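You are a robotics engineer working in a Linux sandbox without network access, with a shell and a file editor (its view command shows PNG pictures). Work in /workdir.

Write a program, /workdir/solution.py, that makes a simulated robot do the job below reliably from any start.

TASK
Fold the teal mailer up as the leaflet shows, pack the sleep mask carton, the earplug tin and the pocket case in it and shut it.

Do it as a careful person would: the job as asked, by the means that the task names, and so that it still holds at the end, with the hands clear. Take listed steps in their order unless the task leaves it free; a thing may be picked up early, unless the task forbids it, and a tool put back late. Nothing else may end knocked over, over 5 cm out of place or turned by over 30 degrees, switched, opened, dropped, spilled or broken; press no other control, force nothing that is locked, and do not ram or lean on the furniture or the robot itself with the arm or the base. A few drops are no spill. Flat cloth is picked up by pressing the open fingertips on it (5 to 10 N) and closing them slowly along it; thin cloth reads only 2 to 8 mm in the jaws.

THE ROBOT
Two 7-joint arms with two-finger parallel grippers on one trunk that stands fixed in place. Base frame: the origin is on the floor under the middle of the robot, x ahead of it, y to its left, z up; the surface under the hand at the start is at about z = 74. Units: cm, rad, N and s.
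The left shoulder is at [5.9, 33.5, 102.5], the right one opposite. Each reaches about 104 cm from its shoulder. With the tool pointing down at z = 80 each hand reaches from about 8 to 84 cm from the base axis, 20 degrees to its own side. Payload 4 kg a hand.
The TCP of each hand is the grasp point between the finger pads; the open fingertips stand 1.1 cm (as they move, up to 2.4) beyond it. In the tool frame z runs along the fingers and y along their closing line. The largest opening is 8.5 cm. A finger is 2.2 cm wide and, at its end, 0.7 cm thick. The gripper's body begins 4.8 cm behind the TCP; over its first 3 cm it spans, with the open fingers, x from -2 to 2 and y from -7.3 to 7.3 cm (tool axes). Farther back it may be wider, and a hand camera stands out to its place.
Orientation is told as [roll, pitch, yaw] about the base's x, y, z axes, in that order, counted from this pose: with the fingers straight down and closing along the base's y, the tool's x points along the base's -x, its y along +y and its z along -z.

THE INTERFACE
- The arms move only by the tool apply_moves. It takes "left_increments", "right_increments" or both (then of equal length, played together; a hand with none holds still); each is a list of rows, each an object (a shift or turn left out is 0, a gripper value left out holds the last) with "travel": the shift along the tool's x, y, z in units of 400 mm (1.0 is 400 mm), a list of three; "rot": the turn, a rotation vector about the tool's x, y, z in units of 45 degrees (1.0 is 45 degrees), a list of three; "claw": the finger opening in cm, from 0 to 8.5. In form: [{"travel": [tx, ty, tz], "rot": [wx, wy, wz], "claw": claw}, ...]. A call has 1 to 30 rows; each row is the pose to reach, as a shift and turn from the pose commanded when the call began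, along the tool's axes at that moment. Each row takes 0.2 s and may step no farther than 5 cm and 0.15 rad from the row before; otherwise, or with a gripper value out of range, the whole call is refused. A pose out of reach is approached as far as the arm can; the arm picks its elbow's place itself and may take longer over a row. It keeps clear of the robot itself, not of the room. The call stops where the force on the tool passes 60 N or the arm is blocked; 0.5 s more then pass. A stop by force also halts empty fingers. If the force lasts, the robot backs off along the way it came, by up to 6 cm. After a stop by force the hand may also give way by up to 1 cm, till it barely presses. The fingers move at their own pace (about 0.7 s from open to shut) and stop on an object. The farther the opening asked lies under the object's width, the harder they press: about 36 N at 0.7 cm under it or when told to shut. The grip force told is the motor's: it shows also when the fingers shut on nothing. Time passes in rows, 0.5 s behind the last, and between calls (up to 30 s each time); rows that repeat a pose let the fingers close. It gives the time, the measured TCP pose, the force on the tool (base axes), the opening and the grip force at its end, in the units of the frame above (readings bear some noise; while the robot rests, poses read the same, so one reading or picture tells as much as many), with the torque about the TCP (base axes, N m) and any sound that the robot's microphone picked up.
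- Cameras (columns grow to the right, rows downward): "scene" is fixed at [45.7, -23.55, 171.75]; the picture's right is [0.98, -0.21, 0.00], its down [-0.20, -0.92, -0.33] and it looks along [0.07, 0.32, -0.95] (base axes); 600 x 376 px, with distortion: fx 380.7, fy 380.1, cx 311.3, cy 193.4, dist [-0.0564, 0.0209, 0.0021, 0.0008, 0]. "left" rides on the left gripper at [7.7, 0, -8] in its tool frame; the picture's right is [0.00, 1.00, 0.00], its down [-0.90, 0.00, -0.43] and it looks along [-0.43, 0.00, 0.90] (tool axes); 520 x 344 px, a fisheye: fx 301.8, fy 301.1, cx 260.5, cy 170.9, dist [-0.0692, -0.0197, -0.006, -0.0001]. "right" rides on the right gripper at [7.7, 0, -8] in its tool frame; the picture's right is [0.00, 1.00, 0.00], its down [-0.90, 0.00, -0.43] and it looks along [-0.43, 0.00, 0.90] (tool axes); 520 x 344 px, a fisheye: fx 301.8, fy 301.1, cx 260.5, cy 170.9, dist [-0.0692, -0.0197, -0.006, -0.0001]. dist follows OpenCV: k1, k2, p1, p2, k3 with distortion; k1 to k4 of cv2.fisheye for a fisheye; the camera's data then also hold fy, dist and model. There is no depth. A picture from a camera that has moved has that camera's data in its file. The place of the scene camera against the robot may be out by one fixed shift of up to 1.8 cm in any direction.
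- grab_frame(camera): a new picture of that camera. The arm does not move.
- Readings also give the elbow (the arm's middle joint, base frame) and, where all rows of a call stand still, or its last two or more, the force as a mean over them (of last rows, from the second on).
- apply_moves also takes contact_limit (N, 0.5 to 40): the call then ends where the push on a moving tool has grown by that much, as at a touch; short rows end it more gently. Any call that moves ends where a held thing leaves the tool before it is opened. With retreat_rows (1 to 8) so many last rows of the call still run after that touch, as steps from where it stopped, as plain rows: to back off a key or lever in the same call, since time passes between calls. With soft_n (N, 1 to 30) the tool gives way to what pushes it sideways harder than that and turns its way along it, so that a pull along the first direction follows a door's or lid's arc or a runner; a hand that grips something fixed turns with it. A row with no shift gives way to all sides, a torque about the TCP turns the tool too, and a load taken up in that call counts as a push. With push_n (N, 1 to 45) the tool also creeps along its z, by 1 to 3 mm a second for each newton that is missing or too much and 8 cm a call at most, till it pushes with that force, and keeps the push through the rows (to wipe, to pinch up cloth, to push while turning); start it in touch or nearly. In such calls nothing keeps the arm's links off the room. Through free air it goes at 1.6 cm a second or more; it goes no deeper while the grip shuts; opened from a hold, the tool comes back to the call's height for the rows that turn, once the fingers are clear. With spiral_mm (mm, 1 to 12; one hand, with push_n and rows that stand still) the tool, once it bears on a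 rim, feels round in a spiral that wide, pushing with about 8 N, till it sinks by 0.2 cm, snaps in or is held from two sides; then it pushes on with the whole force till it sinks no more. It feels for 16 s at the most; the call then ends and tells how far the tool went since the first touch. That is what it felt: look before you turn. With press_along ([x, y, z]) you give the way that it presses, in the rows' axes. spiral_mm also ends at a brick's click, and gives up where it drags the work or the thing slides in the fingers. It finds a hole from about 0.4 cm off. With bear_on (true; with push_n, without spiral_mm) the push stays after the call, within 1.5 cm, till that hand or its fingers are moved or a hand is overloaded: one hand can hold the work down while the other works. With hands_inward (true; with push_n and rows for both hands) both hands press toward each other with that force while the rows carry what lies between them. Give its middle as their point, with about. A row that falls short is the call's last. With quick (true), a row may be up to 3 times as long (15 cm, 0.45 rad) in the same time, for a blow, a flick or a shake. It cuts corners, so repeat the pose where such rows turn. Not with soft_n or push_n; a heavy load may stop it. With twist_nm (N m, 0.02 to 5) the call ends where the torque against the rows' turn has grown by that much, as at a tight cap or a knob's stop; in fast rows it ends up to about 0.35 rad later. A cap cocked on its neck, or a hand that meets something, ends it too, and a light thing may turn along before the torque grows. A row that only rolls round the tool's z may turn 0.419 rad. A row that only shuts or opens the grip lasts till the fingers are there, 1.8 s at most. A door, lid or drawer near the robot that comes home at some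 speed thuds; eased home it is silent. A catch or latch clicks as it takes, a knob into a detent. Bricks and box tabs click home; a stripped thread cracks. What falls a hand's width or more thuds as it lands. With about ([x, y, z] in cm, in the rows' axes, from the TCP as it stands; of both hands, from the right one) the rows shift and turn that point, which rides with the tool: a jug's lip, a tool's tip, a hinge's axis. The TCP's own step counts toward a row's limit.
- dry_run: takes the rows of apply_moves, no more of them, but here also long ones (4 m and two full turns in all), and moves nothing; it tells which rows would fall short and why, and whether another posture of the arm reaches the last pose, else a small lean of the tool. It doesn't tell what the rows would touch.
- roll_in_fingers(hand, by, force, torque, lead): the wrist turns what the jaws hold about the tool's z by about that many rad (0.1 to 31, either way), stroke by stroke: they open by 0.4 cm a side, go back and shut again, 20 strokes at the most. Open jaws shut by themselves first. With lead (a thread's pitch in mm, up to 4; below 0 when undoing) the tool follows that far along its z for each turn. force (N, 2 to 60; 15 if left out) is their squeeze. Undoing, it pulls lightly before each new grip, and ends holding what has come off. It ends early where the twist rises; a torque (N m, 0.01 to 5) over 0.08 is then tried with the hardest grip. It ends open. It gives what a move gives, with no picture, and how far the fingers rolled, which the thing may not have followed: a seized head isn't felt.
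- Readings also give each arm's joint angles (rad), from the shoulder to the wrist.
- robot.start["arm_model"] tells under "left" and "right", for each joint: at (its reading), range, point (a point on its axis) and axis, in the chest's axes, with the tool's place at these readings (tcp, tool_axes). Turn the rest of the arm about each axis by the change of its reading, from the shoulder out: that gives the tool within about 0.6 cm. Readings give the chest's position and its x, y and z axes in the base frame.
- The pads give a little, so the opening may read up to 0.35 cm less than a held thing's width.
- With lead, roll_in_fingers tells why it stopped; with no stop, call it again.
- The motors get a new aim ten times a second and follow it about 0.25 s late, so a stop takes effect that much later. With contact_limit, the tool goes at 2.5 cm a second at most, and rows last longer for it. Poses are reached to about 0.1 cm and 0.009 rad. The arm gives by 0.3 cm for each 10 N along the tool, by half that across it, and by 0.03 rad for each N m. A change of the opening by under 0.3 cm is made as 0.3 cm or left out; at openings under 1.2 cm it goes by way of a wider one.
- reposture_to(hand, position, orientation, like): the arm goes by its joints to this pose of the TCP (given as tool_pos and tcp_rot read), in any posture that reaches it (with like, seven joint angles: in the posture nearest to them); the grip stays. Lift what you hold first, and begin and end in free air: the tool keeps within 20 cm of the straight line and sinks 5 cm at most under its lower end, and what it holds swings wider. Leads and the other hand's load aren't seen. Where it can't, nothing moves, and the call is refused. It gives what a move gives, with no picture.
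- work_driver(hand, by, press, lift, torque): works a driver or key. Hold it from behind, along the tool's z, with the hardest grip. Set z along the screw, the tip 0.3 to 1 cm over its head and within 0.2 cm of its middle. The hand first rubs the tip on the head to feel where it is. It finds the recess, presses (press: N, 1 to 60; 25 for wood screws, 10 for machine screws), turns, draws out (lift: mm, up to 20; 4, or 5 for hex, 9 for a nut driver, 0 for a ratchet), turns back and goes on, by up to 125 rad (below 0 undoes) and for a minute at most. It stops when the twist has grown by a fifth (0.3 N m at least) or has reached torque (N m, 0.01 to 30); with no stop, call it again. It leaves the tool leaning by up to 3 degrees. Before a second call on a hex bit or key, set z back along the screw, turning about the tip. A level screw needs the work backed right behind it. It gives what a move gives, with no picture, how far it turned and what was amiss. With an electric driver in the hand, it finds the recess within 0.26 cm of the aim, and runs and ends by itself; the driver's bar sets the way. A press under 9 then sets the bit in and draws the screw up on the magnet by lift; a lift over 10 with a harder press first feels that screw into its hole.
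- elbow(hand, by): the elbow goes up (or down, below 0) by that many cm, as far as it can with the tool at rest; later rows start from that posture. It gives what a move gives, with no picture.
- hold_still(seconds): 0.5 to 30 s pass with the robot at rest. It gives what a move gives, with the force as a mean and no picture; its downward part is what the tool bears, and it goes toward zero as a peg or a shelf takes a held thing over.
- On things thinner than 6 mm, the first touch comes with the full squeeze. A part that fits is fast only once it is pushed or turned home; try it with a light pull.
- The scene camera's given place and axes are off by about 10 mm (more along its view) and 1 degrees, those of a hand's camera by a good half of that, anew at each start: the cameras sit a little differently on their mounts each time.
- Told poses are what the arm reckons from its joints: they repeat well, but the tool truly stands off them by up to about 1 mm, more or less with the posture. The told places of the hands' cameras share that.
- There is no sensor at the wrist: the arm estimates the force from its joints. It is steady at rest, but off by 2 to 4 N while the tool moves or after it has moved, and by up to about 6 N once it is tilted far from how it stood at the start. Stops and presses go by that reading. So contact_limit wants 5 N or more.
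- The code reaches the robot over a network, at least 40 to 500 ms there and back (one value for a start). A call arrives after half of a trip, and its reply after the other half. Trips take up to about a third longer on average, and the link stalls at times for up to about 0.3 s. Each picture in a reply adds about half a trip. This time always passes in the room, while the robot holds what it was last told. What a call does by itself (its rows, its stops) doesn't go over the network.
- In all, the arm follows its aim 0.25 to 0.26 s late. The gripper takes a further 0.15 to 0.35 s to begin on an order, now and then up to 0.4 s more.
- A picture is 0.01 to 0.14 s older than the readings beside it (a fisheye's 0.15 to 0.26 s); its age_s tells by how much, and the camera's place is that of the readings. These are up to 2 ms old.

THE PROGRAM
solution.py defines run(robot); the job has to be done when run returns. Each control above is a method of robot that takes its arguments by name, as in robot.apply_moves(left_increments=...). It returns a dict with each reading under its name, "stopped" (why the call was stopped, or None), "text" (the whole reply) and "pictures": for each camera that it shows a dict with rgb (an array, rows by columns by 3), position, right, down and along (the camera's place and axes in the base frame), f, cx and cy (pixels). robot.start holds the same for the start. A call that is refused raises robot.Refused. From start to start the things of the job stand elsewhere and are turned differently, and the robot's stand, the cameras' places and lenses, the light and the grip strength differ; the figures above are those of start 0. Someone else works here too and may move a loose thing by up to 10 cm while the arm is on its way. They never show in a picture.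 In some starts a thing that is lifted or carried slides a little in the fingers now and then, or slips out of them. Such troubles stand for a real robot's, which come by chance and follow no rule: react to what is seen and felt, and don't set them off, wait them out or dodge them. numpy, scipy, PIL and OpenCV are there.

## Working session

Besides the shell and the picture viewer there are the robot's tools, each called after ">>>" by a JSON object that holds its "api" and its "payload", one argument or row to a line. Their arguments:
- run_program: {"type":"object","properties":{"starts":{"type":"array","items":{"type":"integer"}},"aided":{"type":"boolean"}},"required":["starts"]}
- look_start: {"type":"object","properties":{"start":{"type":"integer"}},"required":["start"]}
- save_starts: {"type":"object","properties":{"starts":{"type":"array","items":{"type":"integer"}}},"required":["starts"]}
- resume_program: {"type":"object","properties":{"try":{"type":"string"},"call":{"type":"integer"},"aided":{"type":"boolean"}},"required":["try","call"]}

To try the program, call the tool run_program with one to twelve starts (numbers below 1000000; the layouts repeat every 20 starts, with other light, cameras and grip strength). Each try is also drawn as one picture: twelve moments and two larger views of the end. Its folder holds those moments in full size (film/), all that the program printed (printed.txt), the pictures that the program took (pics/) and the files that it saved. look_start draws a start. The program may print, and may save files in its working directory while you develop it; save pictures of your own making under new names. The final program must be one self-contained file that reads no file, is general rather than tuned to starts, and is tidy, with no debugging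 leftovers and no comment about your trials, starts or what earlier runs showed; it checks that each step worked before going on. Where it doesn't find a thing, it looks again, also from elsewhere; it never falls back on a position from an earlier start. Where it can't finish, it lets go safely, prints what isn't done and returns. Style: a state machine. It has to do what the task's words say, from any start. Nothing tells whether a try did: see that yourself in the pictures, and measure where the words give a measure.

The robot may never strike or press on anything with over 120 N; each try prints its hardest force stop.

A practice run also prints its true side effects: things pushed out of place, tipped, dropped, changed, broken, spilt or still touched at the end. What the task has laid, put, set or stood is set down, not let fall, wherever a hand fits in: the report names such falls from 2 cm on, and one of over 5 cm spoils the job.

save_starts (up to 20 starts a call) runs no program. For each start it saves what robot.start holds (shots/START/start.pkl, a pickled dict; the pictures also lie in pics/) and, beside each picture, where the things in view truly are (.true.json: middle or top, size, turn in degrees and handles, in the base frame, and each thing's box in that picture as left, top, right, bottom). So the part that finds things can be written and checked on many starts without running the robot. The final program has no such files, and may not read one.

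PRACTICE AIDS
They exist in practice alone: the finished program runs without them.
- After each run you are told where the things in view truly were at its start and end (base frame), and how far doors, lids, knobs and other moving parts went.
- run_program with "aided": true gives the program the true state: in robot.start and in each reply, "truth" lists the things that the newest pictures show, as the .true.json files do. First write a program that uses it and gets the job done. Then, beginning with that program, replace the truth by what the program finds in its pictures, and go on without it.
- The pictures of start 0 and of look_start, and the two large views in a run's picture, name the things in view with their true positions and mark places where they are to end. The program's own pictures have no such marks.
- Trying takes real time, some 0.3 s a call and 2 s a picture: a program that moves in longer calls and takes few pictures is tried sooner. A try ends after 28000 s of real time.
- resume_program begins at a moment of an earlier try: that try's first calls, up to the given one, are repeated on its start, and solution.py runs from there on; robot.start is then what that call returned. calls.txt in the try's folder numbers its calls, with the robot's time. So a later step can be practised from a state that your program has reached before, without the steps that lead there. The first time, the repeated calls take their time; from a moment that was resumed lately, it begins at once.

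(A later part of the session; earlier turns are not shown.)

```bash
cd /workdir && cat src/c_vision* src/d_things*
```

```text
# ---------------------------------------------------------------- pictures

class Picture:
    """A hand camera's picture, with the camera's place corrected by its mounting error."""

    def __init__(self, side, data, error):
        self.side, self.rgb = side, np.asarray(data["rgb"], np.float32)
        self.told = np.array(data["position"], float), np.array([data[k] for k in ("right", "down", "along")]).T
        self.focal, self.centre = vec(data["f"], data.get("fy", data["f"])), vec(data["cx"], data["cy"])
        self.dist = np.array(data["dist"], float)[:4]
        self.mount(error)
        red, green, blue = cv2.GaussianBlur(self.rgb, (0, 0), 0.8).transpose(2, 0, 1)
        self.light, self.greener = (red + green + blue) / 3, green - red
        self.white = np.percentile(self.light, 90)
        hue = (np.minimum(green, 1.25 * blue) - red) / (green + red + 0.06 * self.white)
        redder = cv2.morphologyEx((red - green) / (red + green + 0.2 * self.white), cv2.MORPH_TOPHAT, np.ones((9, 9)))
        self.cut = cv2.GaussianBlur(np.clip((redder - 0.04) / 0.12, 0, 1), (0, 0), 1.5)
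        self.teal = np.clip((hue - 0.1) / 0.14, 0, 1) * np.clip((1.5 * green - blue) / (0.2 * green + 1), 0, 1)

    def mount(self, error):
        position, axes = self.told
        self.position, self.axes = position + axes @ error[:3], axes @ cv2.Rodrigues(np.radians(error[3:]))[0]

    def project(self, points):
        c = (np.asarray(points, float) - self.position) @ self.axes
        radius = np.hypot(c[..., 0], c[..., 1]) + 1e-9
        angle = np.minimum(np.arctan2(radius, c[..., 2]), 1.3)
        bent = angle * np.polyval(np.r_[self.dist[::-1], 1], angle ** 2)
        return c[..., :2] * (bent / radius)[..., None] * self.focal + self.centre

    def sees(self, pixels, margin=3):
        height, width = self.light.shape
        inside = np.all((pixels > margin) & (pixels < vec(width - 1, height - 1) - margin), axis=-1)
        return inside & (np.linalg.norm((pixels - self.centre) / self.focal, axis=-1) < 0.88)

    @staticmethod
    def sample(image, pixels):
        pixels = np.ascontiguousarray(pixels, np.float32)
        return cv2.remap(image, pixels[..., 0], pixels[..., 1], cv2.INTER_LINEAR, borderMode=cv2.BORDER_REPLICATE)

    def from_above(self, image, grid):
        """An image laid on a grid of points in the room, and where the picture covers that grid."""
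        pixels = self.project(grid)
        return self.sample(image, pixels), self.sees(pixels)


def level_grid(xs, ys, z):
    x, y = np.meshgrid(xs, ys, indexing="ij")
    return np.stack([x, y, np.full(x.shape, z)], axis=-1)


# ---------------------------------------------------------------- the mailer's shape

CARD = 0.27
HALF_U, HALF_V = 5.65, 8.83          # the floor panel, from its middle to its creases
WALL, EAR_V, LID, LID_V = 6.3, 8.5, 10.95, 7.7
RIM = WALL + CARD / 2                # height of the lid's crease

Panel = namedtuple("Panel", "parent hinge outward outline")


def cut_pattern():
    """The flat blank: each panel with its parent, a point of its crease, its direction and its convex outline."""
    def across(*half):
        return list(half) + [(u, -v) for u, v in reversed(half)]

    panels = {
        "floor": Panel(None, (0, 0), (1, 0), across((-HALF_U, HALF_V), (HALF_U, HALF_V))),
        "front": Panel("floor", (-HALF_U, 0), (-1, 0), across((-HALF_U, EAR_V), (-11.9, EAR_V))),
        "back": Panel("floor", (HALF_U, 0), (1, 0), across((HALF_U, EAR_V), (11.95, EAR_V))),
        "lid": Panel("back", (11.95, 0), (1, 0), across((11.95, LID_V), (22.9, LID_V))),
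        "tuck": Panel("lid", (22.9, 0), (1, 0), across((22.9, 7.2), (26.5, 7.2), (27.9, 6.6), (28.5, 5.2))),
    }
    for side in HAND:
        def add(name, parent, hinge, outline):
            panels[name, side] = Panel(parent, (0, hinge * side), (0, side), [(u, v * side) for u, v in outline])

        for name, end in (("front", -1), ("back", 1)):
            add(name + " ear", name, EAR_V,
                [(u * end, v) for u, v in ((5.9, EAR_V), (5.9, 13.65), (10.1, 13.65), (11.6, 11.0), (11.6, EAR_V))])
        add("outer", "floor", HALF_V, [(-5.65, HALF_V), (-5.65, 15.13), (5.65, 15.13), (5.65, HALF_V)])
        add("strip", ("outer", side), 15.13, [(-5.2, 15.13), (-5.2, 15.83), (5.2, 15.83), (5.2, 15.13)])
        add("inner", ("strip", side), 15.83, [(-5.2, 15.83), (-5.1, 22.0), (5.1, 22.0), (5.2, 15.83)])
        add("wing", "lid", LID_V,
            [(12.3, LID_V), (13.1, 9.9), (14.8, 11.85), (16.8, 12.95), (20.3, 12.95), (22.1, LID_V)])
    return {name: Panel(p.parent, vec(*p.hinge, 0), vec(*p.outward, 0), np.c_[p.outline, np.zeros(len(p.outline))])
            for name, p in panels.items()}


PANELS = cut_pattern()
POSE_KEYS = ("x", "y", "yaw")


def outline_samples(name, spacing):
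    """Points along a panel's outline, the outward direction at each, and whether the card is cut there."""
    corners = PANELS[name].outline
    creases = [p for key, p in PANELS.items() if p.parent == name or (key == name and p.parent)]
    points, normals = [], []
    for a, b in zip(corners, np.roll(corners, -1, axis=0)):
        count = max(1, int(round(np.linalg.norm(b - a) / spacing)))
        normal = unit(np.cross(b - a, UP))
        points += [a + (b - a) * (i + 0.5) / count for i in range(count)]
        normals += [normal * np.sign(normal @ (a - corners.mean(axis=0)))] * count
    points = np.array(points)
    cut = np.all([abs((points - p.hinge) @ p.outward) > 0.01 for p in creases], axis=0)
    return points, np.array(normals), cut


SAMPLES = {name: outline_samples(name, 0.7) for name in PANELS}
CUTS = {name: points[cut] for name, (points, _, cut) in SAMPLES.items()}
CONTOURS = {name: np.array([a + (b - a) * t for a, b in zip(p.outline, np.roll(p.outline, -1, axis=0))
                            for t in np.arange(0, 1, 1 / np.ceil(np.linalg.norm(b - a) / 5))])
            for name, p in PANELS.items()}


def place_panels(state):
    """For a state (x, y, yaw and the angle of each crease), each panel's rotation and shift from the flat blank."""
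    placed = {"floor": (turn("z", state["yaw"]), vec(state["x"], state["y"], TABLE + CARD / 2))}
    for name, panel in PANELS.items():
        if panel.parent:
            R, t = placed[panel.parent]
            if state[name]:
                fold = turn((panel.outward[1], -panel.outward[0], 0), state[name])
                R, t = R @ fold, t + R @ (panel.hinge - fold @ panel.hinge)
            placed[name] = R, t
    return placed


def silhouette(picture, placed, scale=0.5):
    mask = np.zeros([int(n * scale) for n in picture.light.shape], np.uint8)
    contours = [CONTOURS[name] @ R.T + t for name, (R, t) in placed.items()]
    pixels = np.round(((picture.project(np.vstack(contours)) + 0.5) * scale - 0.5) * 8).astype(np.int32)
    for polygon in np.split(pixels, np.cumsum([len(c) for c in contours])[:-1]):
        cv2.fillPoly(mask, [polygon], 1, shift=3)
    return mask


def hidden(points, eye, placed):
    """Which points some panel hides from the eye."""
    covered = np.zeros(len(points), bool)
    for name, (R, t) in placed.items():
        p, e = (points - t) @ R, (eye - t) @ R
        crosses = (p[:, 2] * e[2] < 0) & (abs(p[:, 2]) > 0.05)
        hits = p[crosses] + (e - p[crosses]) * (p[crosses, 2] / (p[crosses, 2] - e[2]))[:, None]
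        corners = PANELS[name].outline
        edges, to_hits = np.roll(corners, -1, axis=0) - corners, hits[:, None] - corners
        turns = edges[:, 0] * to_hits[..., 1] - edges[:, 1] * to_hits[..., 0]
        covered[crosses] |= np.all(turns > 0, axis=1) | np.all(turns < 0, axis=1)
    return covered


# ---------------------------------------------------------------- fitting the shape to pictures

def evidence(picture):
    """Per pixel, at half size: positive on teal, negative on bright ground, nearly neutral on the dark fingers."""
    bright = np.clip((picture.light / picture.white - 0.25) / 0.2, 0.12, 1)
    return cv2.resize(picture.teal - (1 - picture.teal) * bright, None, fx=0.5, fy=0.5, interpolation=cv2.INTER_AREA)


def fit_outline(pictures, state, spans):
    """Search each key of `spans` within that distance of its value.

    The silhouette has to cover just the teal, and the card's cut edges have to lie on thin brown lines.
    """
    maps, start, state = [evidence(p) for p in pictures], state, dict(state)

    def score(trial):
        placed = place_panels(trial)
        cuts = np.vstack([CUTS[name] @ R.T + t for name, (R, t) in placed.items()])
        cuts = cuts[cuts[:, 2] > TABLE + 2.5]
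        total = -10 * sum(((trial[k] - start[k]) / spans[k]) ** 2 for k in spans)
        for picture, image in zip(pictures, maps):
            total += cv2.sumElems(image * silhouette(picture, placed))[0]
            if len(cuts):
                total += 10 * np.multiply(*picture.from_above(picture.cut, cuts[None])).sum()
        return total

    best = score(state)
    for width in (1.0, 1.0, 0.4, 0.15):
        for key, span in spans.items():
            for value in state[key] + np.linspace(-1, 1, 2 * max(4, int(span * width / 5))) * span * width:
                trial = {**state, key: value}
                possible = key in POSE_KEYS or -70 < value < (94 if key == "lid" else 112)
                if possible and abs(value - start[key]) <= 1.2 * span and (gain := score(trial)) > best:
                    state, best = trial, gain
    return state, best


def match_edges(picture, placed, reach):
    """Where the teal ends near each visible edge: (panel, points on it, pixels, normals, weights) for each panel."""
    mask = silhouette(picture, placed, 1.0)
    steps = np.arange(-reach - 2, reach + 2.5, 0.5)
    matches = []
    for name, (R, t) in placed.items():
        points, normals, cut = SAMPLES[name]
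        face = points + UP * CARD / 2 * np.sign(((picture.position - t) @ R)[2])
        world, outward = face @ R.T + t, normals @ R.T
        pixels = picture.project(world)
        along = picture.project(world + 0.1 * np.cross(R[:, 2], outward)) - pixels
        across = along[:, ::-1] * vec(1, -1) / (np.linalg.norm(along, axis=1, keepdims=True) + 1e-9)
        inward = np.sum((picture.project(world - outward) - pixels) * across, axis=1)
        across *= -np.sign(inward)[:, None]
        cut_face = np.sum((picture.project((2 * points - face) @ R.T + t) - pixels) * across, axis=1)
        free = picture.sample(mask, (pixels + 3 * across)[None])[0] == 0
        use = picture.sees(pixels) & (abs(inward) > 1.5) & (free | (cut & (cut_face > 1.5)))
        use &= ~hidden(world, picture.position, placed)
        if not use.any():
            continue
        lines = pixels[use, None] + across[use, None] * steps[:, None]
        teal, greener = picture.sample(picture.teal, lines), picture.sample(picture.greener, lines)
        drop = (teal[:, :-8] + teal[:, 1:-7] + teal[:, 2:-6] - teal[:, 6:-2] - teal[:, 7:-1] - teal[:, 8:]) / 3
        liked = drop * (1 - 0.4 * (steps[4:-4] / reach) ** 2)
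        near = abs(steps[4:-4] - steps[4:-4][liked.argmax(axis=1), None]) <= 2
        weight = np.maximum(greener[:, 3:-5] - greener[:, 5:-3], 0) ** 3 * near + 1e-9 * near
        offset = np.sum(weight * steps[4:-4], axis=1) / weight.sum(axis=1)
        found = np.max(drop * near, axis=1) > 0.4
        matches.append((name, face[use], pixels[use] + across[use] * offset[:, None], across[use], found))
    return matches


def fit_edges(pictures, state, spans, errors=None, reaches=(10, 7, 5, 3, 3)):
    """Refine the keys of `spans` on the card's edges; with `errors`, also the cameras' mounting errors.

    Returns the state and the share of the expected edge points that were found in place.
    """
    keys = list(spans)
    cameras = list(errors or ())
    values = np.r_[[state[k] for k in keys], [e for side in cameras for e in errors[side]]]
    start, sigma = values.copy(), np.r_[[min(5, spans[k]) for k in keys], ([0.5] * 3 + [0.6] * 3) * len(cameras)]

    def apply(v):
        for picture in pictures if cameras else ():
            picture.mount(v[len(keys):].reshape(-1, 6)[cameras.index(picture.side)])
        return place_panels({**state, **dict(zip(keys, v))})

    def misses(v):
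        placed = apply(v)
        return np.concatenate([np.zeros(0)] + [
            np.sum((picture.project(face @ placed[name][0].T + placed[name][1]) - pixels) * across, axis=1)
            for picture, (name, face, pixels, across, _) in matches])

    for reach in reaches:
        placed = apply(values)
        matches = [(picture, match) for picture in pictures for match in match_edges(picture, placed, reach)]
        found = np.concatenate([np.zeros(0, bool)] + [match[4] for _, match in matches])
        miss = misses(values)
        jacobian = np.array([(misses(values + 0.02 * d) - miss) / 0.02 for d in np.eye(len(values))]).T
        change = np.zeros(len(values))
        for _ in range(6):
            weight = 0.25 * found / (1 + ((miss + jacobian @ change) / (0.3 * reach)) ** 2) ** 2
            change = -np.linalg.solve((jacobian.T * weight) @ jacobian + np.diag(sigma ** -2.0),
                                      (jacobian.T * weight) @ miss + (values - start) / sigma ** 2)
        values = values + change
    support = np.sum(found & (abs(misses(values)) < 2)) / max(len(found), 30)
    for i, side in enumerate(cameras):
        errors[side] = values[len(keys):].reshape(-1, 6)[i]
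    return {**state, **dict(zip(keys, values))}, support


def fit_mailer(pictures, expected, before, spans):
    """Fit near the expected state. If that fits badly, the mailer may have been moved, or still be as it was before."""
    spans = {"x": 2.0, "y": 2.0, "yaw": 6.0, **spans}
    near = fit_outline(pictures, expected, spans)
    state, support = fit_edges(pictures, near[0], spans)
    if support > 0.62:
        return state, support
    fits = [near]
    for guess in (expected, before):
        for dx, dy in ((0, 0), (8, 0), (-8, 0), (0, 8), (0, -8)):
            moved = {**guess, "x": expected["x"] + dx, "y": expected["y"] + dy, "yaw": expected["yaw"]}
            fits.append(fit_outline(pictures, fit_outline(pictures, moved, {"x": 7, "y": 7, "yaw": 25})[0], spans))
    return fit_edges(pictures, max(fits, key=lambda fit: fit[1])[0], spans)


def flat_blank(x=0.0, y=0.0, yaw=0.0):
    return {"x": x, "y": y, "yaw": yaw, **{name: 0.0 for name in PANELS if name != "floor"}}


def find_mailer(pictures):
    """Search the whole table for the flat blank. Returns its rough state."""
    grid = level_grid(np.arange(10, 90, 0.5), np.arange(-45, 80, 0.5), TABLE + CARD)
    teal = np.max([np.multiply(*p.from_above(p.teal, grid)) for p in pictures], axis=0) > 0.5
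    count, labels, stats, _ = cv2.connectedComponentsWithStats(teal.astype(np.uint8))
    if count < 2 or stats[1:, cv2.CC_STAT_AREA].max() < 400:
        raise Trouble("the mailer is not in sight")
    middle = grid[labels == 1 + stats[1:, cv2.CC_STAT_AREA].argmax()].mean(axis=0)
    trials = []
    for yaw in range(-180, 180, 30):
        offset = turn("z", yaw) @ np.vstack([points for points, _, _ in SAMPLES.values()]).mean(axis=0)
        trial = flat_blank(*(middle - offset)[:2], yaw)
        trials.append(fit_outline(pictures, trial, {"yaw": 18, "x": 5, "y": 5}))
    return fit_outline(pictures, max(trials, key=lambda trial: trial[1])[0], {"yaw": 8, "x": 3, "y": 3})[0]


# ---------------------------------------------------------------- the table and the three things

def find_table_edge(pictures):
    """The x at which the dark floor gives way to the bright table top, or None."""
    xs = np.arange(6, 50, 0.25)
    grid = level_grid(xs, np.arange(-25, 50, 1.0), TABLE)
    votes = np.zeros(len(xs) - 4)
    for picture in pictures:
        light, seen = picture.from_above(picture.light, grid)
        plain = seen & (picture.from_above(picture.teal, grid)[0] < 0.3)
        step = (light[4:] > 1.4 * light[:-4]) & (light[4:] > 0.45 * picture.white)
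        votes += np.sum(step & plain[4:] & plain[:-4], axis=1)
    votes = np.convolve(votes, [1, 2, 3, 2, 1], "same") / 9
    return xs[votes.argmax() + 2] if votes.max() > 40 else None


Thing = namedtuple("Thing", "length width grip symmetry upper lower")
Place = namedtuple("Place", "x y yaw top")

THICK, TRAY_FLOOR = 1.8, 0.4
THINGS = {                           # the outline that shows, and how far under the top its far and near edges lie
    "carton": Thing(9.5, 4.8, grip=4.8, symmetry=180, upper=0.1, lower=1.9),
    "tin": Thing(4.8, 4.8, grip=5.3, symmetry=15, upper=0.1, lower=0.1),
    "case": Thing(3.35, 3.35, grip=3.5, symmetry=90, upper=0.6, lower=1.7),
}


def likeness(picture, name):
    """Per pixel, from 0 to 1, how much the colour is that of the navy carton, the orange tin or the purple case."""
    ground = (picture.light > 0.6 * picture.white) & (picture.teal < 0.1)
    rgb = cv2.GaussianBlur(picture.rgb, (0, 0), 1.0) / np.median(picture.rgb[ground], axis=0) + 0.02
    red, green, blue = rgb.transpose(2, 0, 1)

    def above(value, low, high):
        return np.clip((value - low) / (high - low), 0, 1)

    def near(image, size):
        return cv2.dilate(cv2.blur(image, (5, 5)), np.ones((size, size)))

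    orange = above(red / blue, 1.5, 2.8) * above(red, 0.5, 0.7)
    if name == "tin":
        return orange
    navy = above(blue / np.maximum(red, green), 1.2, 1.45)
    darker = (1 - green / cv2.morphologyEx(green, cv2.MORPH_CLOSE, np.ones((101, 101)))) * (1 - picture.teal)
    if name == "carton":
        return np.maximum(navy, near(navy, 17) * above(darker, 0.35, 0.65))
    purple = above(np.minimum(red, blue) / green, 1.01, 1.07) * above(darker, 0.05, 0.15)
    shiny = 0.7 * above(darker, 0.2, 0.45) * above(green, 0.12, 0.2) * (1 - near(orange, 21))
    return np.max([purple, shiny, near(purple, 17) * above(darker, 0.35, 0.65)], axis=0) * (1 - near(navy, 9))


def rim(name):
    """Points round a thing's outline and the outward direction at each."""
    length, width = THINGS[name][:2]
    if name == "tin":
        normals = np.array([[*cos_sin(angle), 0] for angle in range(0, 360, 10)])
        return normals * length / 2, normals
    normals = np.repeat([(1, 0, 0), (-1, 0, 0), (0, 1, 0), (0, -1, 0)], 9, axis=0)
    along = np.tile(np.linspace(-0.8, 0.8, 9), 4)[:, None] * normals[:, [1, 0, 2]]
    return (normals + along) * vec(length / 2, width / 2, 0), normals


def find_thing(pictures, name, near, within, top, least):
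    """A thing's place in a square round `near`, or None. Several pictures also tell how high it lies."""
    thing, maps, (points, normals), cell = THINGS[name], [likeness(p, name) for p in pictures], rim(name), 0.25
    grid = level_grid(*[np.arange(c - within - 6, c + within + 6, cell) for c in near[:2]], TABLE + top - thing.upper)
    views = [p.from_above(m, grid) for p, m in zip(pictures, maps)]
    plan = (sum(m * seen for m, seen in views) / np.maximum(sum(seen for _, seen in views), 1)).astype(np.float32)
    trials = []
    for yaw in range(0, thing.symmetry, 10):
        kernel = np.zeros((61, 61), np.float32)
        for offset in (-0.9, -0.5, 0.7, 1.1):
            cells = np.round((points + offset * normals) @ turn("z", yaw).T / cell).astype(int) + 30
            np.add.at(kernel, (cells[:, 0], cells[:, 1]), -np.sign(offset))
        match = cv2.filter2D(plan, -1, kernel)[24:-24, 24:-24]
        trials.append((match.max(), *grid[24:-24, 24:-24].reshape(-1, 3)[match.argmax(), :2], yaw, top))

    def contrast(place, band):
        R = turn("z", place[2])
        outline, outward = vec(*place[:2], TABLE + place[3]) + points @ R.T, normals @ R.T
        steps = []
        for picture, image in zip(pictures, maps):
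            faces_us = np.sum((picture.position - outline) * outward, axis=1, keepdims=True) > 0
            offsets = band * vec(-1, -0.6, -0.2, 0.2, 0.6, 1)[:, None, None] * outward
            edge = outline - UP * np.where(faces_us, thing.lower, thing.upper)
            values, seen = picture.from_above(image, edge + offsets)
            steps.append((values[:3].mean(axis=0) - values[3:].mean(axis=0))[seen.all(axis=0)])
        steps, stiffness = np.concatenate(steps), 0.02 if len(pictures) > 1 else 1
        return steps.sum() / max(len(steps), 0.7 * len(points)) - stiffness * (place[3] - top) ** 2

    place = vec(*max(trials)[1:])
    for band in (1.4, 0.5):
        simplex = place + band * np.vstack([np.zeros(4), np.diag([0.8, 0.8, 10, 0.4])])
        place = minimize(lambda p: -contrast(p, band), place, method="Nelder-Mead",
                         options=dict(initial_simplex=simplex, xatol=0.02, fatol=0.001)).x
    CONTRAST.append(contrast(place, 0.5))
    return Place(*place) if contrast(place, 0.5) > least else None


def find_overturned_tin(pictures, near, within, top):
    """The tin's underside mirrors the room, so only its round edge tells it. Edge directions are complex squares."""
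    cell, normals = 0.2, rim("tin")[1][:, :2]
    grid = level_grid(*[np.arange(c - within - 3, c + within + 3, cell) for c in near[:2]], TABLE + top - 0.2)
    ring, votes, views = np.zeros((31, 31), complex), 0, 0
    for radius in (2.5, 2.65):
        np.add.at(ring, tuple(np.round(normals.T * radius / cell).astype(int) + 15), (normals @ (1, -1j)) ** 2)
    for picture in pictures:
        plan, seen = picture.from_above(np.log(picture.light + 0.1 * picture.white), grid)
        slope = cv2.Sobel(plan, -1, 0, 1) + 1j * cv2.Sobel(plan, -1, 1, 0)
        votes += fftconvolve(seen * slope ** 2 / (abs(slope) ** 2 + 0.06), ring, "same").real
        views += seen
    score = votes / np.maximum(views, min(2, len(pictures))) / (2 * len(normals))
    return Place(*grid.reshape(-1, 3)[score.argmax(), :2], 0.0, top) if score.max() > 0.52 else None


CONTRAST = []


def tray_outline(places):
    """The tray lies across the carton, with the tin in its middle and the other two at its ends."""
    carton, tin, case = (vec(*places[name][:2]) for name in THINGS)
    axis = vec(*cos_sin(places["carton"].yaw + 90))
    axis *= np.sign(axis @ (tin + case - 2 * carton))
    middle = np.median([carton + 7.4 * axis, tin, case - 7.1 * axis], axis=0)
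    return Frame(*middle, places["carton"].yaw).world(
        [(7.3 * a, 12.3 * b, 0) for k in np.linspace(-1, 1, 25) for a, b in ((k, 1), (k, -1), (1, k), (-1, k))])[:, :2]


def grasp_frame(name, places):
    """Where to take a thing: a frame on it, u pointing away from the hand's camera, with room for both fingers."""
    thing, place = THINGS[name], places[name]
    others = [Frame(*p[:3]).world(rim(other)[0] * 1.05) for other, p in places.items() if other != name]
    fingers = [(u, side * (thing.grip / 2 + out), 0) for u in (-1.1, 0, 1.1) for out in (0.5, 1.4) for side in HAND]

    def merit(frame):
        room = [np.linalg.norm(frame.world(fingers)[:, None] - outline, axis=2).min() for outline in others]
        return min([1.2] + room) - 0.002 * abs(frame.yaw + 30)

    yaws = 12 - (12 - place.yaw) % thing.symmetry - np.arange(0, 180, thing.symmetry)
    return max((Frame(place.x, place.y, yaw) for yaw in yaws), key=merit)
```

```bash
cd /workdir && cat src/e_moves* && sed -n 1,260p src/f_job*
```

```text
# ---------------------------------------------------------------- hand poses in the mailer's frame

LID_RAISED = 47                      # the back wall's angle when the lid first rests on the right hand


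def hinged(angle, along, under=0.0):
    """(outward, up) from a crease to a point `along` a panel raised by `angle` and `under` its outer face."""
    c, s = cos_sin(angle)
    return along * c + under * s, along * s - under * c


def sweep(start, end, step=8.0):
    """Evenly spaced values or tuples from start to end."""
    return np.linspace(start, end, 1 + max(1, int(np.ceil(np.max(np.abs(np.subtract(end, start))) / step))))


def open_tips(opening, x=0.0, y=0.0):
    return x, y, tip_length(max(opening, 1.0))


def view(side, target, twist, distance, ahead=0.0, left=0.0):
    """The hand's camera looks at a point of the room from that distance."""
    def make(more_ahead, more_left):
        R = tool(twist, ahead + more_ahead, left + more_left)
        return Pose(target - R @ (distance * unit((-0.23, 0, 1)) + vec(7.7, 0, -8)), R, 8.5)

    return within_reach(side, target, make)


def on_front_edge(frame, first, second, lean=0.0):
    """The two open fingertips in front of the front wall's crease, each at its (outward, up)."""
    a, b = vec(-HALF_U - first[0], -4.6, first[1]), vec(-HALF_U - second[0], 4.6, second[1])
    y, x = unit(b - a), -vec(cos_sin(lean)[0], 0, cos_sin(lean)[1])
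    x = unit(x - y * (x @ y))
    return frame.pose((a + b) / 2, np.c_[x, y, np.cross(x, y)], 8.5, open_tips(8.5, -1.1))


def on_front_wall(frame, side, angle=90.0, along=3.0, claw=None, forward=0.0):
    """The jaws astride the front wall, which stands at that angle."""
    def pose(lean, angle=90.0, along=3.0, forward=0.0):
        (out, up), (twist, v) = hinged(angle, along), (270, 3.3) if side == LEFT else (-90, -2.5)
        R = turn("y", angle - 90) @ tool(twist, 0, lean)
        return frame.pose((-HALF_U - out - forward, v, CARD / 2 + up), R, claw)

    return pose(roomy_lean(pose) if side == LEFT else -38, angle, along, forward)


def under_lid(frame, v, above=0.0):
    """The shut right hand, from the right, low enough to get under the lid and high enough to pass over the tray."""
    return frame.pose((12.5, v, 4.2 + above), tool(-75, 0, -70), 0)


def behind_back_wall(frame, angle, v=-5.0):
    """The shut right hand, from the right, flat on the outer face of the lid and, past upright, of the back wall."""
    out, up = hinged(angle, np.interp(angle, (60, 95, 125), (11.5, 9.0, 5.8)), np.interp(angle, (95, 157), (1.2, 0.9)))
    R = tool(0, np.interp(angle, (LID_RAISED, 85, 125, 157), (8, 20, 20, 5)),
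             -np.interp(angle, (LID_RAISED, 95, 135), (80, 68, 35)))
    return frame.pose((HALF_U + out, v, CARD / 2 + up), turn("y", max(0, 90 - angle)) @ R, 0)


def behind_flap(frame, side, end, crease, along, angle, lean, swing, gap=0.0):
    """The shut hand, from its side, on the outer face of an ear or wing whose upright crease is at (u, v, z)."""
    c, s = cos_sin(angle)
    out, inward = hinged(angle, along, CARD / 2 + 0.6 * abs(c) + 0.45 * abs(s) + gap)
    R = turn("z", side * np.interp(angle, (70, 150), (0, swing))) @ tool(110 if side == LEFT else -90, 0, lean * side)
    return frame.pose((end * (crease[0] - inward), side * (crease[1] + out), crease[2]), R, 0)


def under_side_flap(frame, side, angle):
    """The inner finger's back carries the free edge of a side flap, which is raised by that angle.

    The left hand is rolled while it leans, or its elbow would swing out to the room's wall.
    """
    lean, opening = np.interp(angle, (24, 62), (52, 0)), np.interp(angle, (45, 70), (0, 5))
    twist = np.interp(angle, (24, 42, 60), (60, 30, 0)) if side == LEFT else 0.0
    (out, up), (c, s) = hinged(angle, 13.17, CARD / 2), cos_sin(twist)
    back, behind_tip = (opening / 2 + 0.9) * c + 1.1 * s, np.interp(angle, (45, 70), (2.7, 2.3))
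    return frame.pose((0, side * (HALF_V + out), CARD / 2 + up), tool(twist, 0, lean * side), opening,
                      (back * s, -side * back * c, tip_length(max(opening, 1.0)) - behind_tip))


def rolling(frame, side, v, z):
    """The tip of the inner finger at (v, z), the jaws 5 cm open."""
    return frame.pose((0, side * v, z), tool(0), 5, open_tips(5, 0, -side * 2.85))


def astride_roll(frame, side, opening, z):
    """The jaws astride a side wall, the outer finger on its outer face."""
    return frame.pose((0, side * (HALF_V + CARD / 2 - max(opening, 0.9) / 2), z), tool(0), opening, open_tips(opening))


def on_back_ear(frame, side, back, above=0.0, claw=None):
    """The jaws astride a folded back ear, the back wall standing at that angle."""
    swing = turn("y", 90 - back)
    R = swing @ tool(0, -20)
    return frame.pose(vec(HALF_U, side * 8.65, CARD / 2) + swing @ vec(-2.9, 0, 3.0) - above * R[:, 2], R, claw)


def on_lid_edge(frame, side, back, claw):
    """The jaws astride the upright lid, near its top corner on that side."""
    R = tool(90 * side, 0, 25 * side)
    return frame.pose(vec(HALF_U, side * 5.3, 16.1) - back * R[:, 2], R, claw)


def lid_and_tuck(lid, tuck):
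    """In (u, z): the tuck's crease, and the directions and outer normals of the lid and the tuck."""
    def direction(angle):
        c, s = cos_sin(angle)
        return vec(-s, c), vec(c, s)

    return vec(HALF_U, RIM) + LID * direction(lid)[0], direction(lid), direction(lid + tuck)


def on_tuck(frame, lid, tuck, v=-5.2, claw=None):
    """The level right hand pinches the tuck from the right."""
    crease, _, (along, _) = lid_and_tuck(lid, tuck)
    (u, z), x = crease + 4.3 * along, -vec(along[0], 0, along[1])
    return frame.pose((u, v, z), np.c_[x, np.cross((0, 1, 0), x), (0, 1, 0)], claw)


def spanning(frame, first, second):
    """The right hand's fingertips at two points (u, z), from the first toward the second."""
    opening, way = min(8.5, np.linalg.norm(second - first)), unit(second - first)
    u, z = first + way * opening / 2
    R = turn("y", -np.degrees(np.arctan2(way[1], way[0]))) @ tool(-90, 0, -20)
    return frame.pose((u, 2.5, z), R, opening, open_tips(opening, -1.1))


def cage(frame, lid, tuck, along, gap=0.0):
    """One fingertip on the outer face of the tuck, `along` it, the other on that of the lid."""
    crease, (lid_way, lid_out), (tuck_way, tuck_out) = lid_and_tuck(lid, tuck)
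    return spanning(frame, crease + along * tuck_way + (CARD / 2 + gap) * tuck_out,
                    crease - 3.3 * lid_way + (CARD / 2 + gap + np.interp(tuck, (95, 112), (0.3, 0.1))) * lid_out)


def on_lid(frame, lid, height=0.0):
    """The rear fingertip on the lid, the other out in front of the box."""
    crease, (way, out), _ = lid_and_tuck(lid, 0)
    point = crease - 3.3 * way + CARD / 2 * out + (0, height)
    return spanning(frame, point + (-6, 0.3), point)


def on_thing(frame, name, point, claw=None):
    """The right hand's jaws on a thing whose foot is at that point. With the tin the hand leans off the lid."""
    lean = 15 if name == "tin" else 3
    return frame.pose(np.add(point, (0, 0, 0.4 + 1.1 * cos_sin(lean)[1])), tool(0, -lean), claw,
                      open_tips(THINGS[name].grip))


# ---------------------------------------------------------------- the state machine

SIDE_LEAN = {LEFT: 45, RIGHT: 64}    # the left elbow has to keep off the room's wall
PACKED_AT = {"carton": (0.5, CARD), "tin": (2.4, CARD + THICK), "case": (-2.3, CARD + THICK)}    # u and foot


def both(name):
    return [(name, side) for side in HAND]


def ears(side):
    return [("back ear", side), ("front ear", side)]


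def roll(side):
    return [("outer", side), ("strip", side), ("inner", side)]


def title(state):
    name, subject, _ = state
    return name.replace("_", " ") + "".join(f" ({HAND.get(part, part)})" for part in subject)


class Job:
    """Each state does one step and checks it. After trouble the hands let go, look again and repeat the state."""

    STATES = [                       # the step, what it acts on, and the creases that it moves
        ("survey", (), []),
        ("find_tray", (), []),
        ("square_up", (), []),
        ("raise_front_wall", (), ["front"] + both("front ear")),
        ("raise_back_wall", (), ["back", "front"]),
        ("crease_back_wall", (), ["back"] + both("back ear")),
        ("fold_ears", (LEFT,), ["front", "back"] + ears(LEFT)),
        ("fold_ears", (RIGHT,), ["front", "back"] + ears(RIGHT)),
        ("roll_side", (RIGHT,), roll(RIGHT) + ["front", "back"]),
        ("roll_side", (LEFT,), roll(LEFT)),
        *[("pack", (name,), []) for name in THINGS],
        ("fold_wing", (LEFT,), ["lid", ("wing", LEFT)]),
        ("fold_wing", (RIGHT,), ["lid", ("wing", RIGHT)]),
        ("shut_lid", (), ["lid", "tuck"]),
    ]
    TRIES = 5

    def __init__(self, robot):
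        self.robot, self.arms = robot, Arms(robot)
        self.errors = {side: np.zeros(6) for side in HAND}
        self.box, self.edge, self.tray, self.places = flat_blank(), None, None, {}
        self.before, self.state, self.tries = self.box, 0, 0

    def run(self):
        while self.state < len(self.STATES):
            try:
                self.step(*self.STATES[self.state])
                self.state, self.tries, self.arms.clicks = self.state + 1, 0, 0
            except (Trouble, self.robot.Refused) as trouble:
                print(f"{title(self.STATES[self.state])}: {trouble}")
                self.arms.let_go()
                self.tries += 1
                if self.tries == self.TRIES:
                    print("Not done:", ", ".join(map(title, self.STATES[self.state:])))
                    return
        print("The mailer is folded, packed and shut.")

    def step(self, name, subject, creases):
        self.arms.start_afresh(*HAND)
        if self.tries and self.tray is not None:
            self.look({crease: 100 for crease in creases}, aheads=(8, -16))
        self.before = dict(self.box)
        getattr(self, name)(*subject)

    # ------------------------------------------------------------ looking

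    @property
    def frame(self):
        return Frame(self.box["x"], self.box["y"], self.box["yaw"])

    def shoot(self, side):
        reply = self.arms.listen(self.robot.grab_frame(camera=HAND[side]))
        return Picture(side, reply["pictures"][HAND[side]], self.errors[side])

    def look(self, spans=None, sides=HAND, target=(2, 0, 5), aheads=(-16,)):
        """Photograph the mailer with the free hands and measure its place and the angles in `spans`."""
        arms, pictures = self.arms, []
        for ahead in aheads:
            arms.play({side: arms.way_home(side)[:not pictures]
                       + [view(side, self.frame.world(target), 75 * side, 34, ahead, 34 * side)] for side in sides})
            pictures += [self.shoot(side) for side in sides]
        self.measure(pictures, spans or {})
        return pictures

    def measure(self, pictures, spans):
        box, support = fit_mailer(pictures, self.box, self.before, spans)
        if support < 0.45:
            raise Trouble("the mailer does not look as expected")
        self.box = box

    def expect(self, crease, least):
        if self.box[crease] < least:
            raise Trouble(f"{crease} stands at only {self.box[crease]:.0f} degrees")

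    def find(self, pictures, name, near, within, top=TRAY_FLOOR + THICK, least=0.42):
        """A thing's place, or None. After trouble the tin may have fallen on its face."""
        place = find_thing(pictures, name, near, within, top, least)
        if not place and name == "tin" and self.tries:
            return find_overturned_tin(pictures, near, within, top)
        return place

    def locate(self, near):
        """Photograph a spot on the table from three sides. Returns the names of the loose things found round it."""
        arms, pictures = self.arms, []
        arms.move(RIGHT, arms.way_home(RIGHT)[0])
        for twist, ahead, left in ((-170, 0, 0), (-90, 0, 20), (-10, -12, 0)):
            arms.move(RIGHT, view(RIGHT, vec(*near[:2], TABLE + 2), twist, 35, ahead, left))
            pictures.append(self.shoot(RIGHT))
        found = {name: self.find(pictures, name, near, 18) for name in (THINGS if self.tray is None else self.places)}
        self.places.update({name: place for name, place in found.items() if place})
        return {name for name in found if found[name]}

    def search(self, name):
        """Look for a thing where it was last seen, then all over the right half of the table.

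        One that was lost over the box and lies nowhere else is inside, even if it does not show there.
        """
        spots = [self.places[name]] if name in self.places else []
        for spot in spots + [(self.edge + x, y) for y in (-18, 0, -34) for x in (24, 10, 38)]:
            if name in self.locate(spot):
                return
        if name not in self.places or not self.in_box(name):
            raise Trouble(f"the {name} is not in sight")

    def in_box(self, name, half_width=HALF_V + 0.5):
        u, v, _ = self.frame.local((*self.places[name][:2], 0))
        return abs(u) < HALF_U and abs(v) < half_width

    # ------------------------------------------------------------ where the mailer has room

    def clear_of_tray(self, x, y, yaw):
        """The pose, moved to the left as far as the low parts of the mailer need to pass the tray."""
        placed = place_panels({**self.box, "x": x, "y": y, "yaw": yaw})
        card = np.vstack([SAMPLES[name][0] @ R.T + t for name, (R, t) in placed.items()])
        gaps = self.tray[:, None] - card[card[:, 2] < TABLE + 3, :2]
        return vec(x, y + np.max(gaps[abs(gaps[..., 0]) < 1.0, 1] + 1.0, initial=0.0), yaw)

    def route(self, x, y=14.0, count=12):
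        """Poses from where the mailer lies to its working place at that x, square to the robot."""
        start = vec(self.box["x"], self.box["y"], wrap(self.box["yaw"]))
        return np.array([start] + [self.clear_of_tray(*pose)
                                   for pose in np.linspace(start, self.clear_of_tray(x, y, 0.0), count)[1:]])

    def box_route(self, y):
        """The route to that y, or as near as the tray allows, at a distance where both arms work freely."""
        return self.route(max(45.0, self.edge + 15), y)

    # ------------------------------------------------------------ moves that several states share

    def press(self, side, point, R, depth, claw=0, slide=0.0):
        """Come down on a flat panel and hold it to the table."""
        at = open_tips(claw)
        low = vec(*point, CARD + 1.1 * abs(R[2, 0]) + (claw / 2 + 0.45) * abs(R[2, 1]))
        self.arms.move(side, self.frame.pose(low + 9 * UP, R, claw, at), self.frame.pose(low + UP, R, claw, at))
        self.arms.move(side, self.frame.pose(low, R, claw, at),
                       self.frame.pose(low + (slide, 0, -depth), R, claw, at), step=0.5)
        if self.arms.force(side)[2] < 8:
            raise Trouble("the hand does not bear on the card")

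    def unpress(self, side):
        self.arms.move(side, self.arms.shift(side, 2.5 * UP), step=0.7)

    def pinch(self, side):
        self.arms.grip(side, 0)
        if not self.arms.pinches(side):
            raise Trouble("no card between the jaws")

    def take_front_wall(self, side):
        """Pinch the front wall and hold it upright."""
        forward = 3.5 * cos_sin(self.box["front"])[0]
        self.arms.move(side, *[on_front_wall(self.frame, side, 90, z, 6, forward) for z in (19, 4)],
                       on_front_wall(self.frame, side, claw=6))
        self.pinch(side)
        self.box["front"] = 90

    def leave_front_wall(self, side):
        self.arms.grip(side, 4)
        self.arms.move(side, on_front_wall(self.frame, side, along=13))
        self.box["front"] = 89 if self.box["outer", RIGHT] > 80 else 84

    def draw_along(self, side, route):
        """Take the mailer by its front wall, draw it over the table and keep hold of it."""
        self.take_front_wall(side)
        self.arms.move(side, *[on_front_wall(Frame(*pose), side) for pose in route[1:]], step=1.5)
        self.box.update(zip(POSE_KEYS, route[-1]))

    def move_along(self, route):
        """Bring the mailer to the end of a route, unless it is near enough already."""
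        if np.any(abs(route[-1] - route[0]) > (3, 2, 8)):
            self.draw_along(RIGHT, route)
            self.leave_front_wall(RIGHT)
            self.look()
            self.arms.rest(*HAND)

    def fold_flap(self, side, end, crease, along, start, most, swing, hold, sag=0.0):
        """Push an ear or a wing round its upright crease, so far and for so long that it springs back to square.

        `sag` tells how far outside the crease's place the flap begins, as its wall leans outward.
        """
        def pose(angle, gap=0.0, by=(0, 0, 0)):
            p, R, claw = behind_flap(self.frame, side, end, crease, along, angle, SIDE_LEAN[side], swing, gap)
            return Pose(p + self.frame.axes @ np.add(by, (end * np.interp(angle, (50, 130), (sag, 0)), 0, 0)), R, claw)

        start = min(start, 0)
        self.arms.move(side, pose(start, 1.8, (0, 3 * side, 7)), pose(start, 1.8, (0, 3 * side, 1)), pose(start, 1.8),
                       *map(pose, sweep(start, most, 12)), step=3)
        if hold + self.tries:
            self.arms.wait(hold + self.tries)
        self.arms.move(side, *map(pose, sweep(most - 15, 50, 20)), pose(50, 0, (0, 3 * side, 4)))

    # ------------------------------------------------------------ states: getting ready

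    def survey(self):
        """Find the mailer, learn from it how the hand cameras truly sit, and find the table's edge."""
        arms, offset = self.arms, 4 * self.tries * (-1) ** self.tries
        arms.play({side: [Pose(vec(33 + abs(offset), 24 * side + 4 + offset, 110), tool(10 * side), 8.5)]
                   for side in HAND})
        pictures = [self.shoot(side) for side in HAND]
        self.box = find_mailer(pictures)
        for side in HAND:
            arms.rest(-side)
            for twist, ahead in ((10, 0), (90, 0), (175, -5)):
                arms.move(side, view(side, self.frame.world((5, 0, 0)), twist * side, 38, ahead))
                pictures.append(self.shoot(side))
        self.box, support = fit_edges(pictures, self.box, {"x": 3, "y": 3, "yaw": 5}, self.errors, (16, 12, 8, 5, 3, 3))
        self.edge = find_table_edge(pictures)
        if support < 0.7 or self.edge is None:
            self.errors = {side: np.zeros(6) for side in HAND}
            raise Trouble("the pictures do not agree")

    def find_tray(self):
        """Find the three things and from them the tray, which the mailer has to keep off."""
        self.search("tin")
        self.locate(self.places["tin"])
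        for name in THINGS:
            if name not in self.places:
                self.search(name)
        self.tray = tray_outline(self.places)

    def square_up(self):
        """Slide the flat blank, under a fingertip of each hand, until its lid points away from the robot."""
        arms = self.arms
        for _ in range(10):
            self.look(target=(5, 0, 0))
            route = self.route(self.edge + 15.3)
            change = route - route[0]
            if np.all(abs(change[-1]) < (0.8, 1.2, 4)):
                return
            route = route[0] + 1.15 * change[np.all(abs(change) < (12, 12, 36), axis=1)]
            corners = [vec(8.5 * a, 10.8 * b, 0) for a in (1, -1) for b in (1, -1)]
            corner = max(corners, key=lambda c: (turn("z", route[:, 2].mean()) @ c)[1])

            def tips(poses, z):
```

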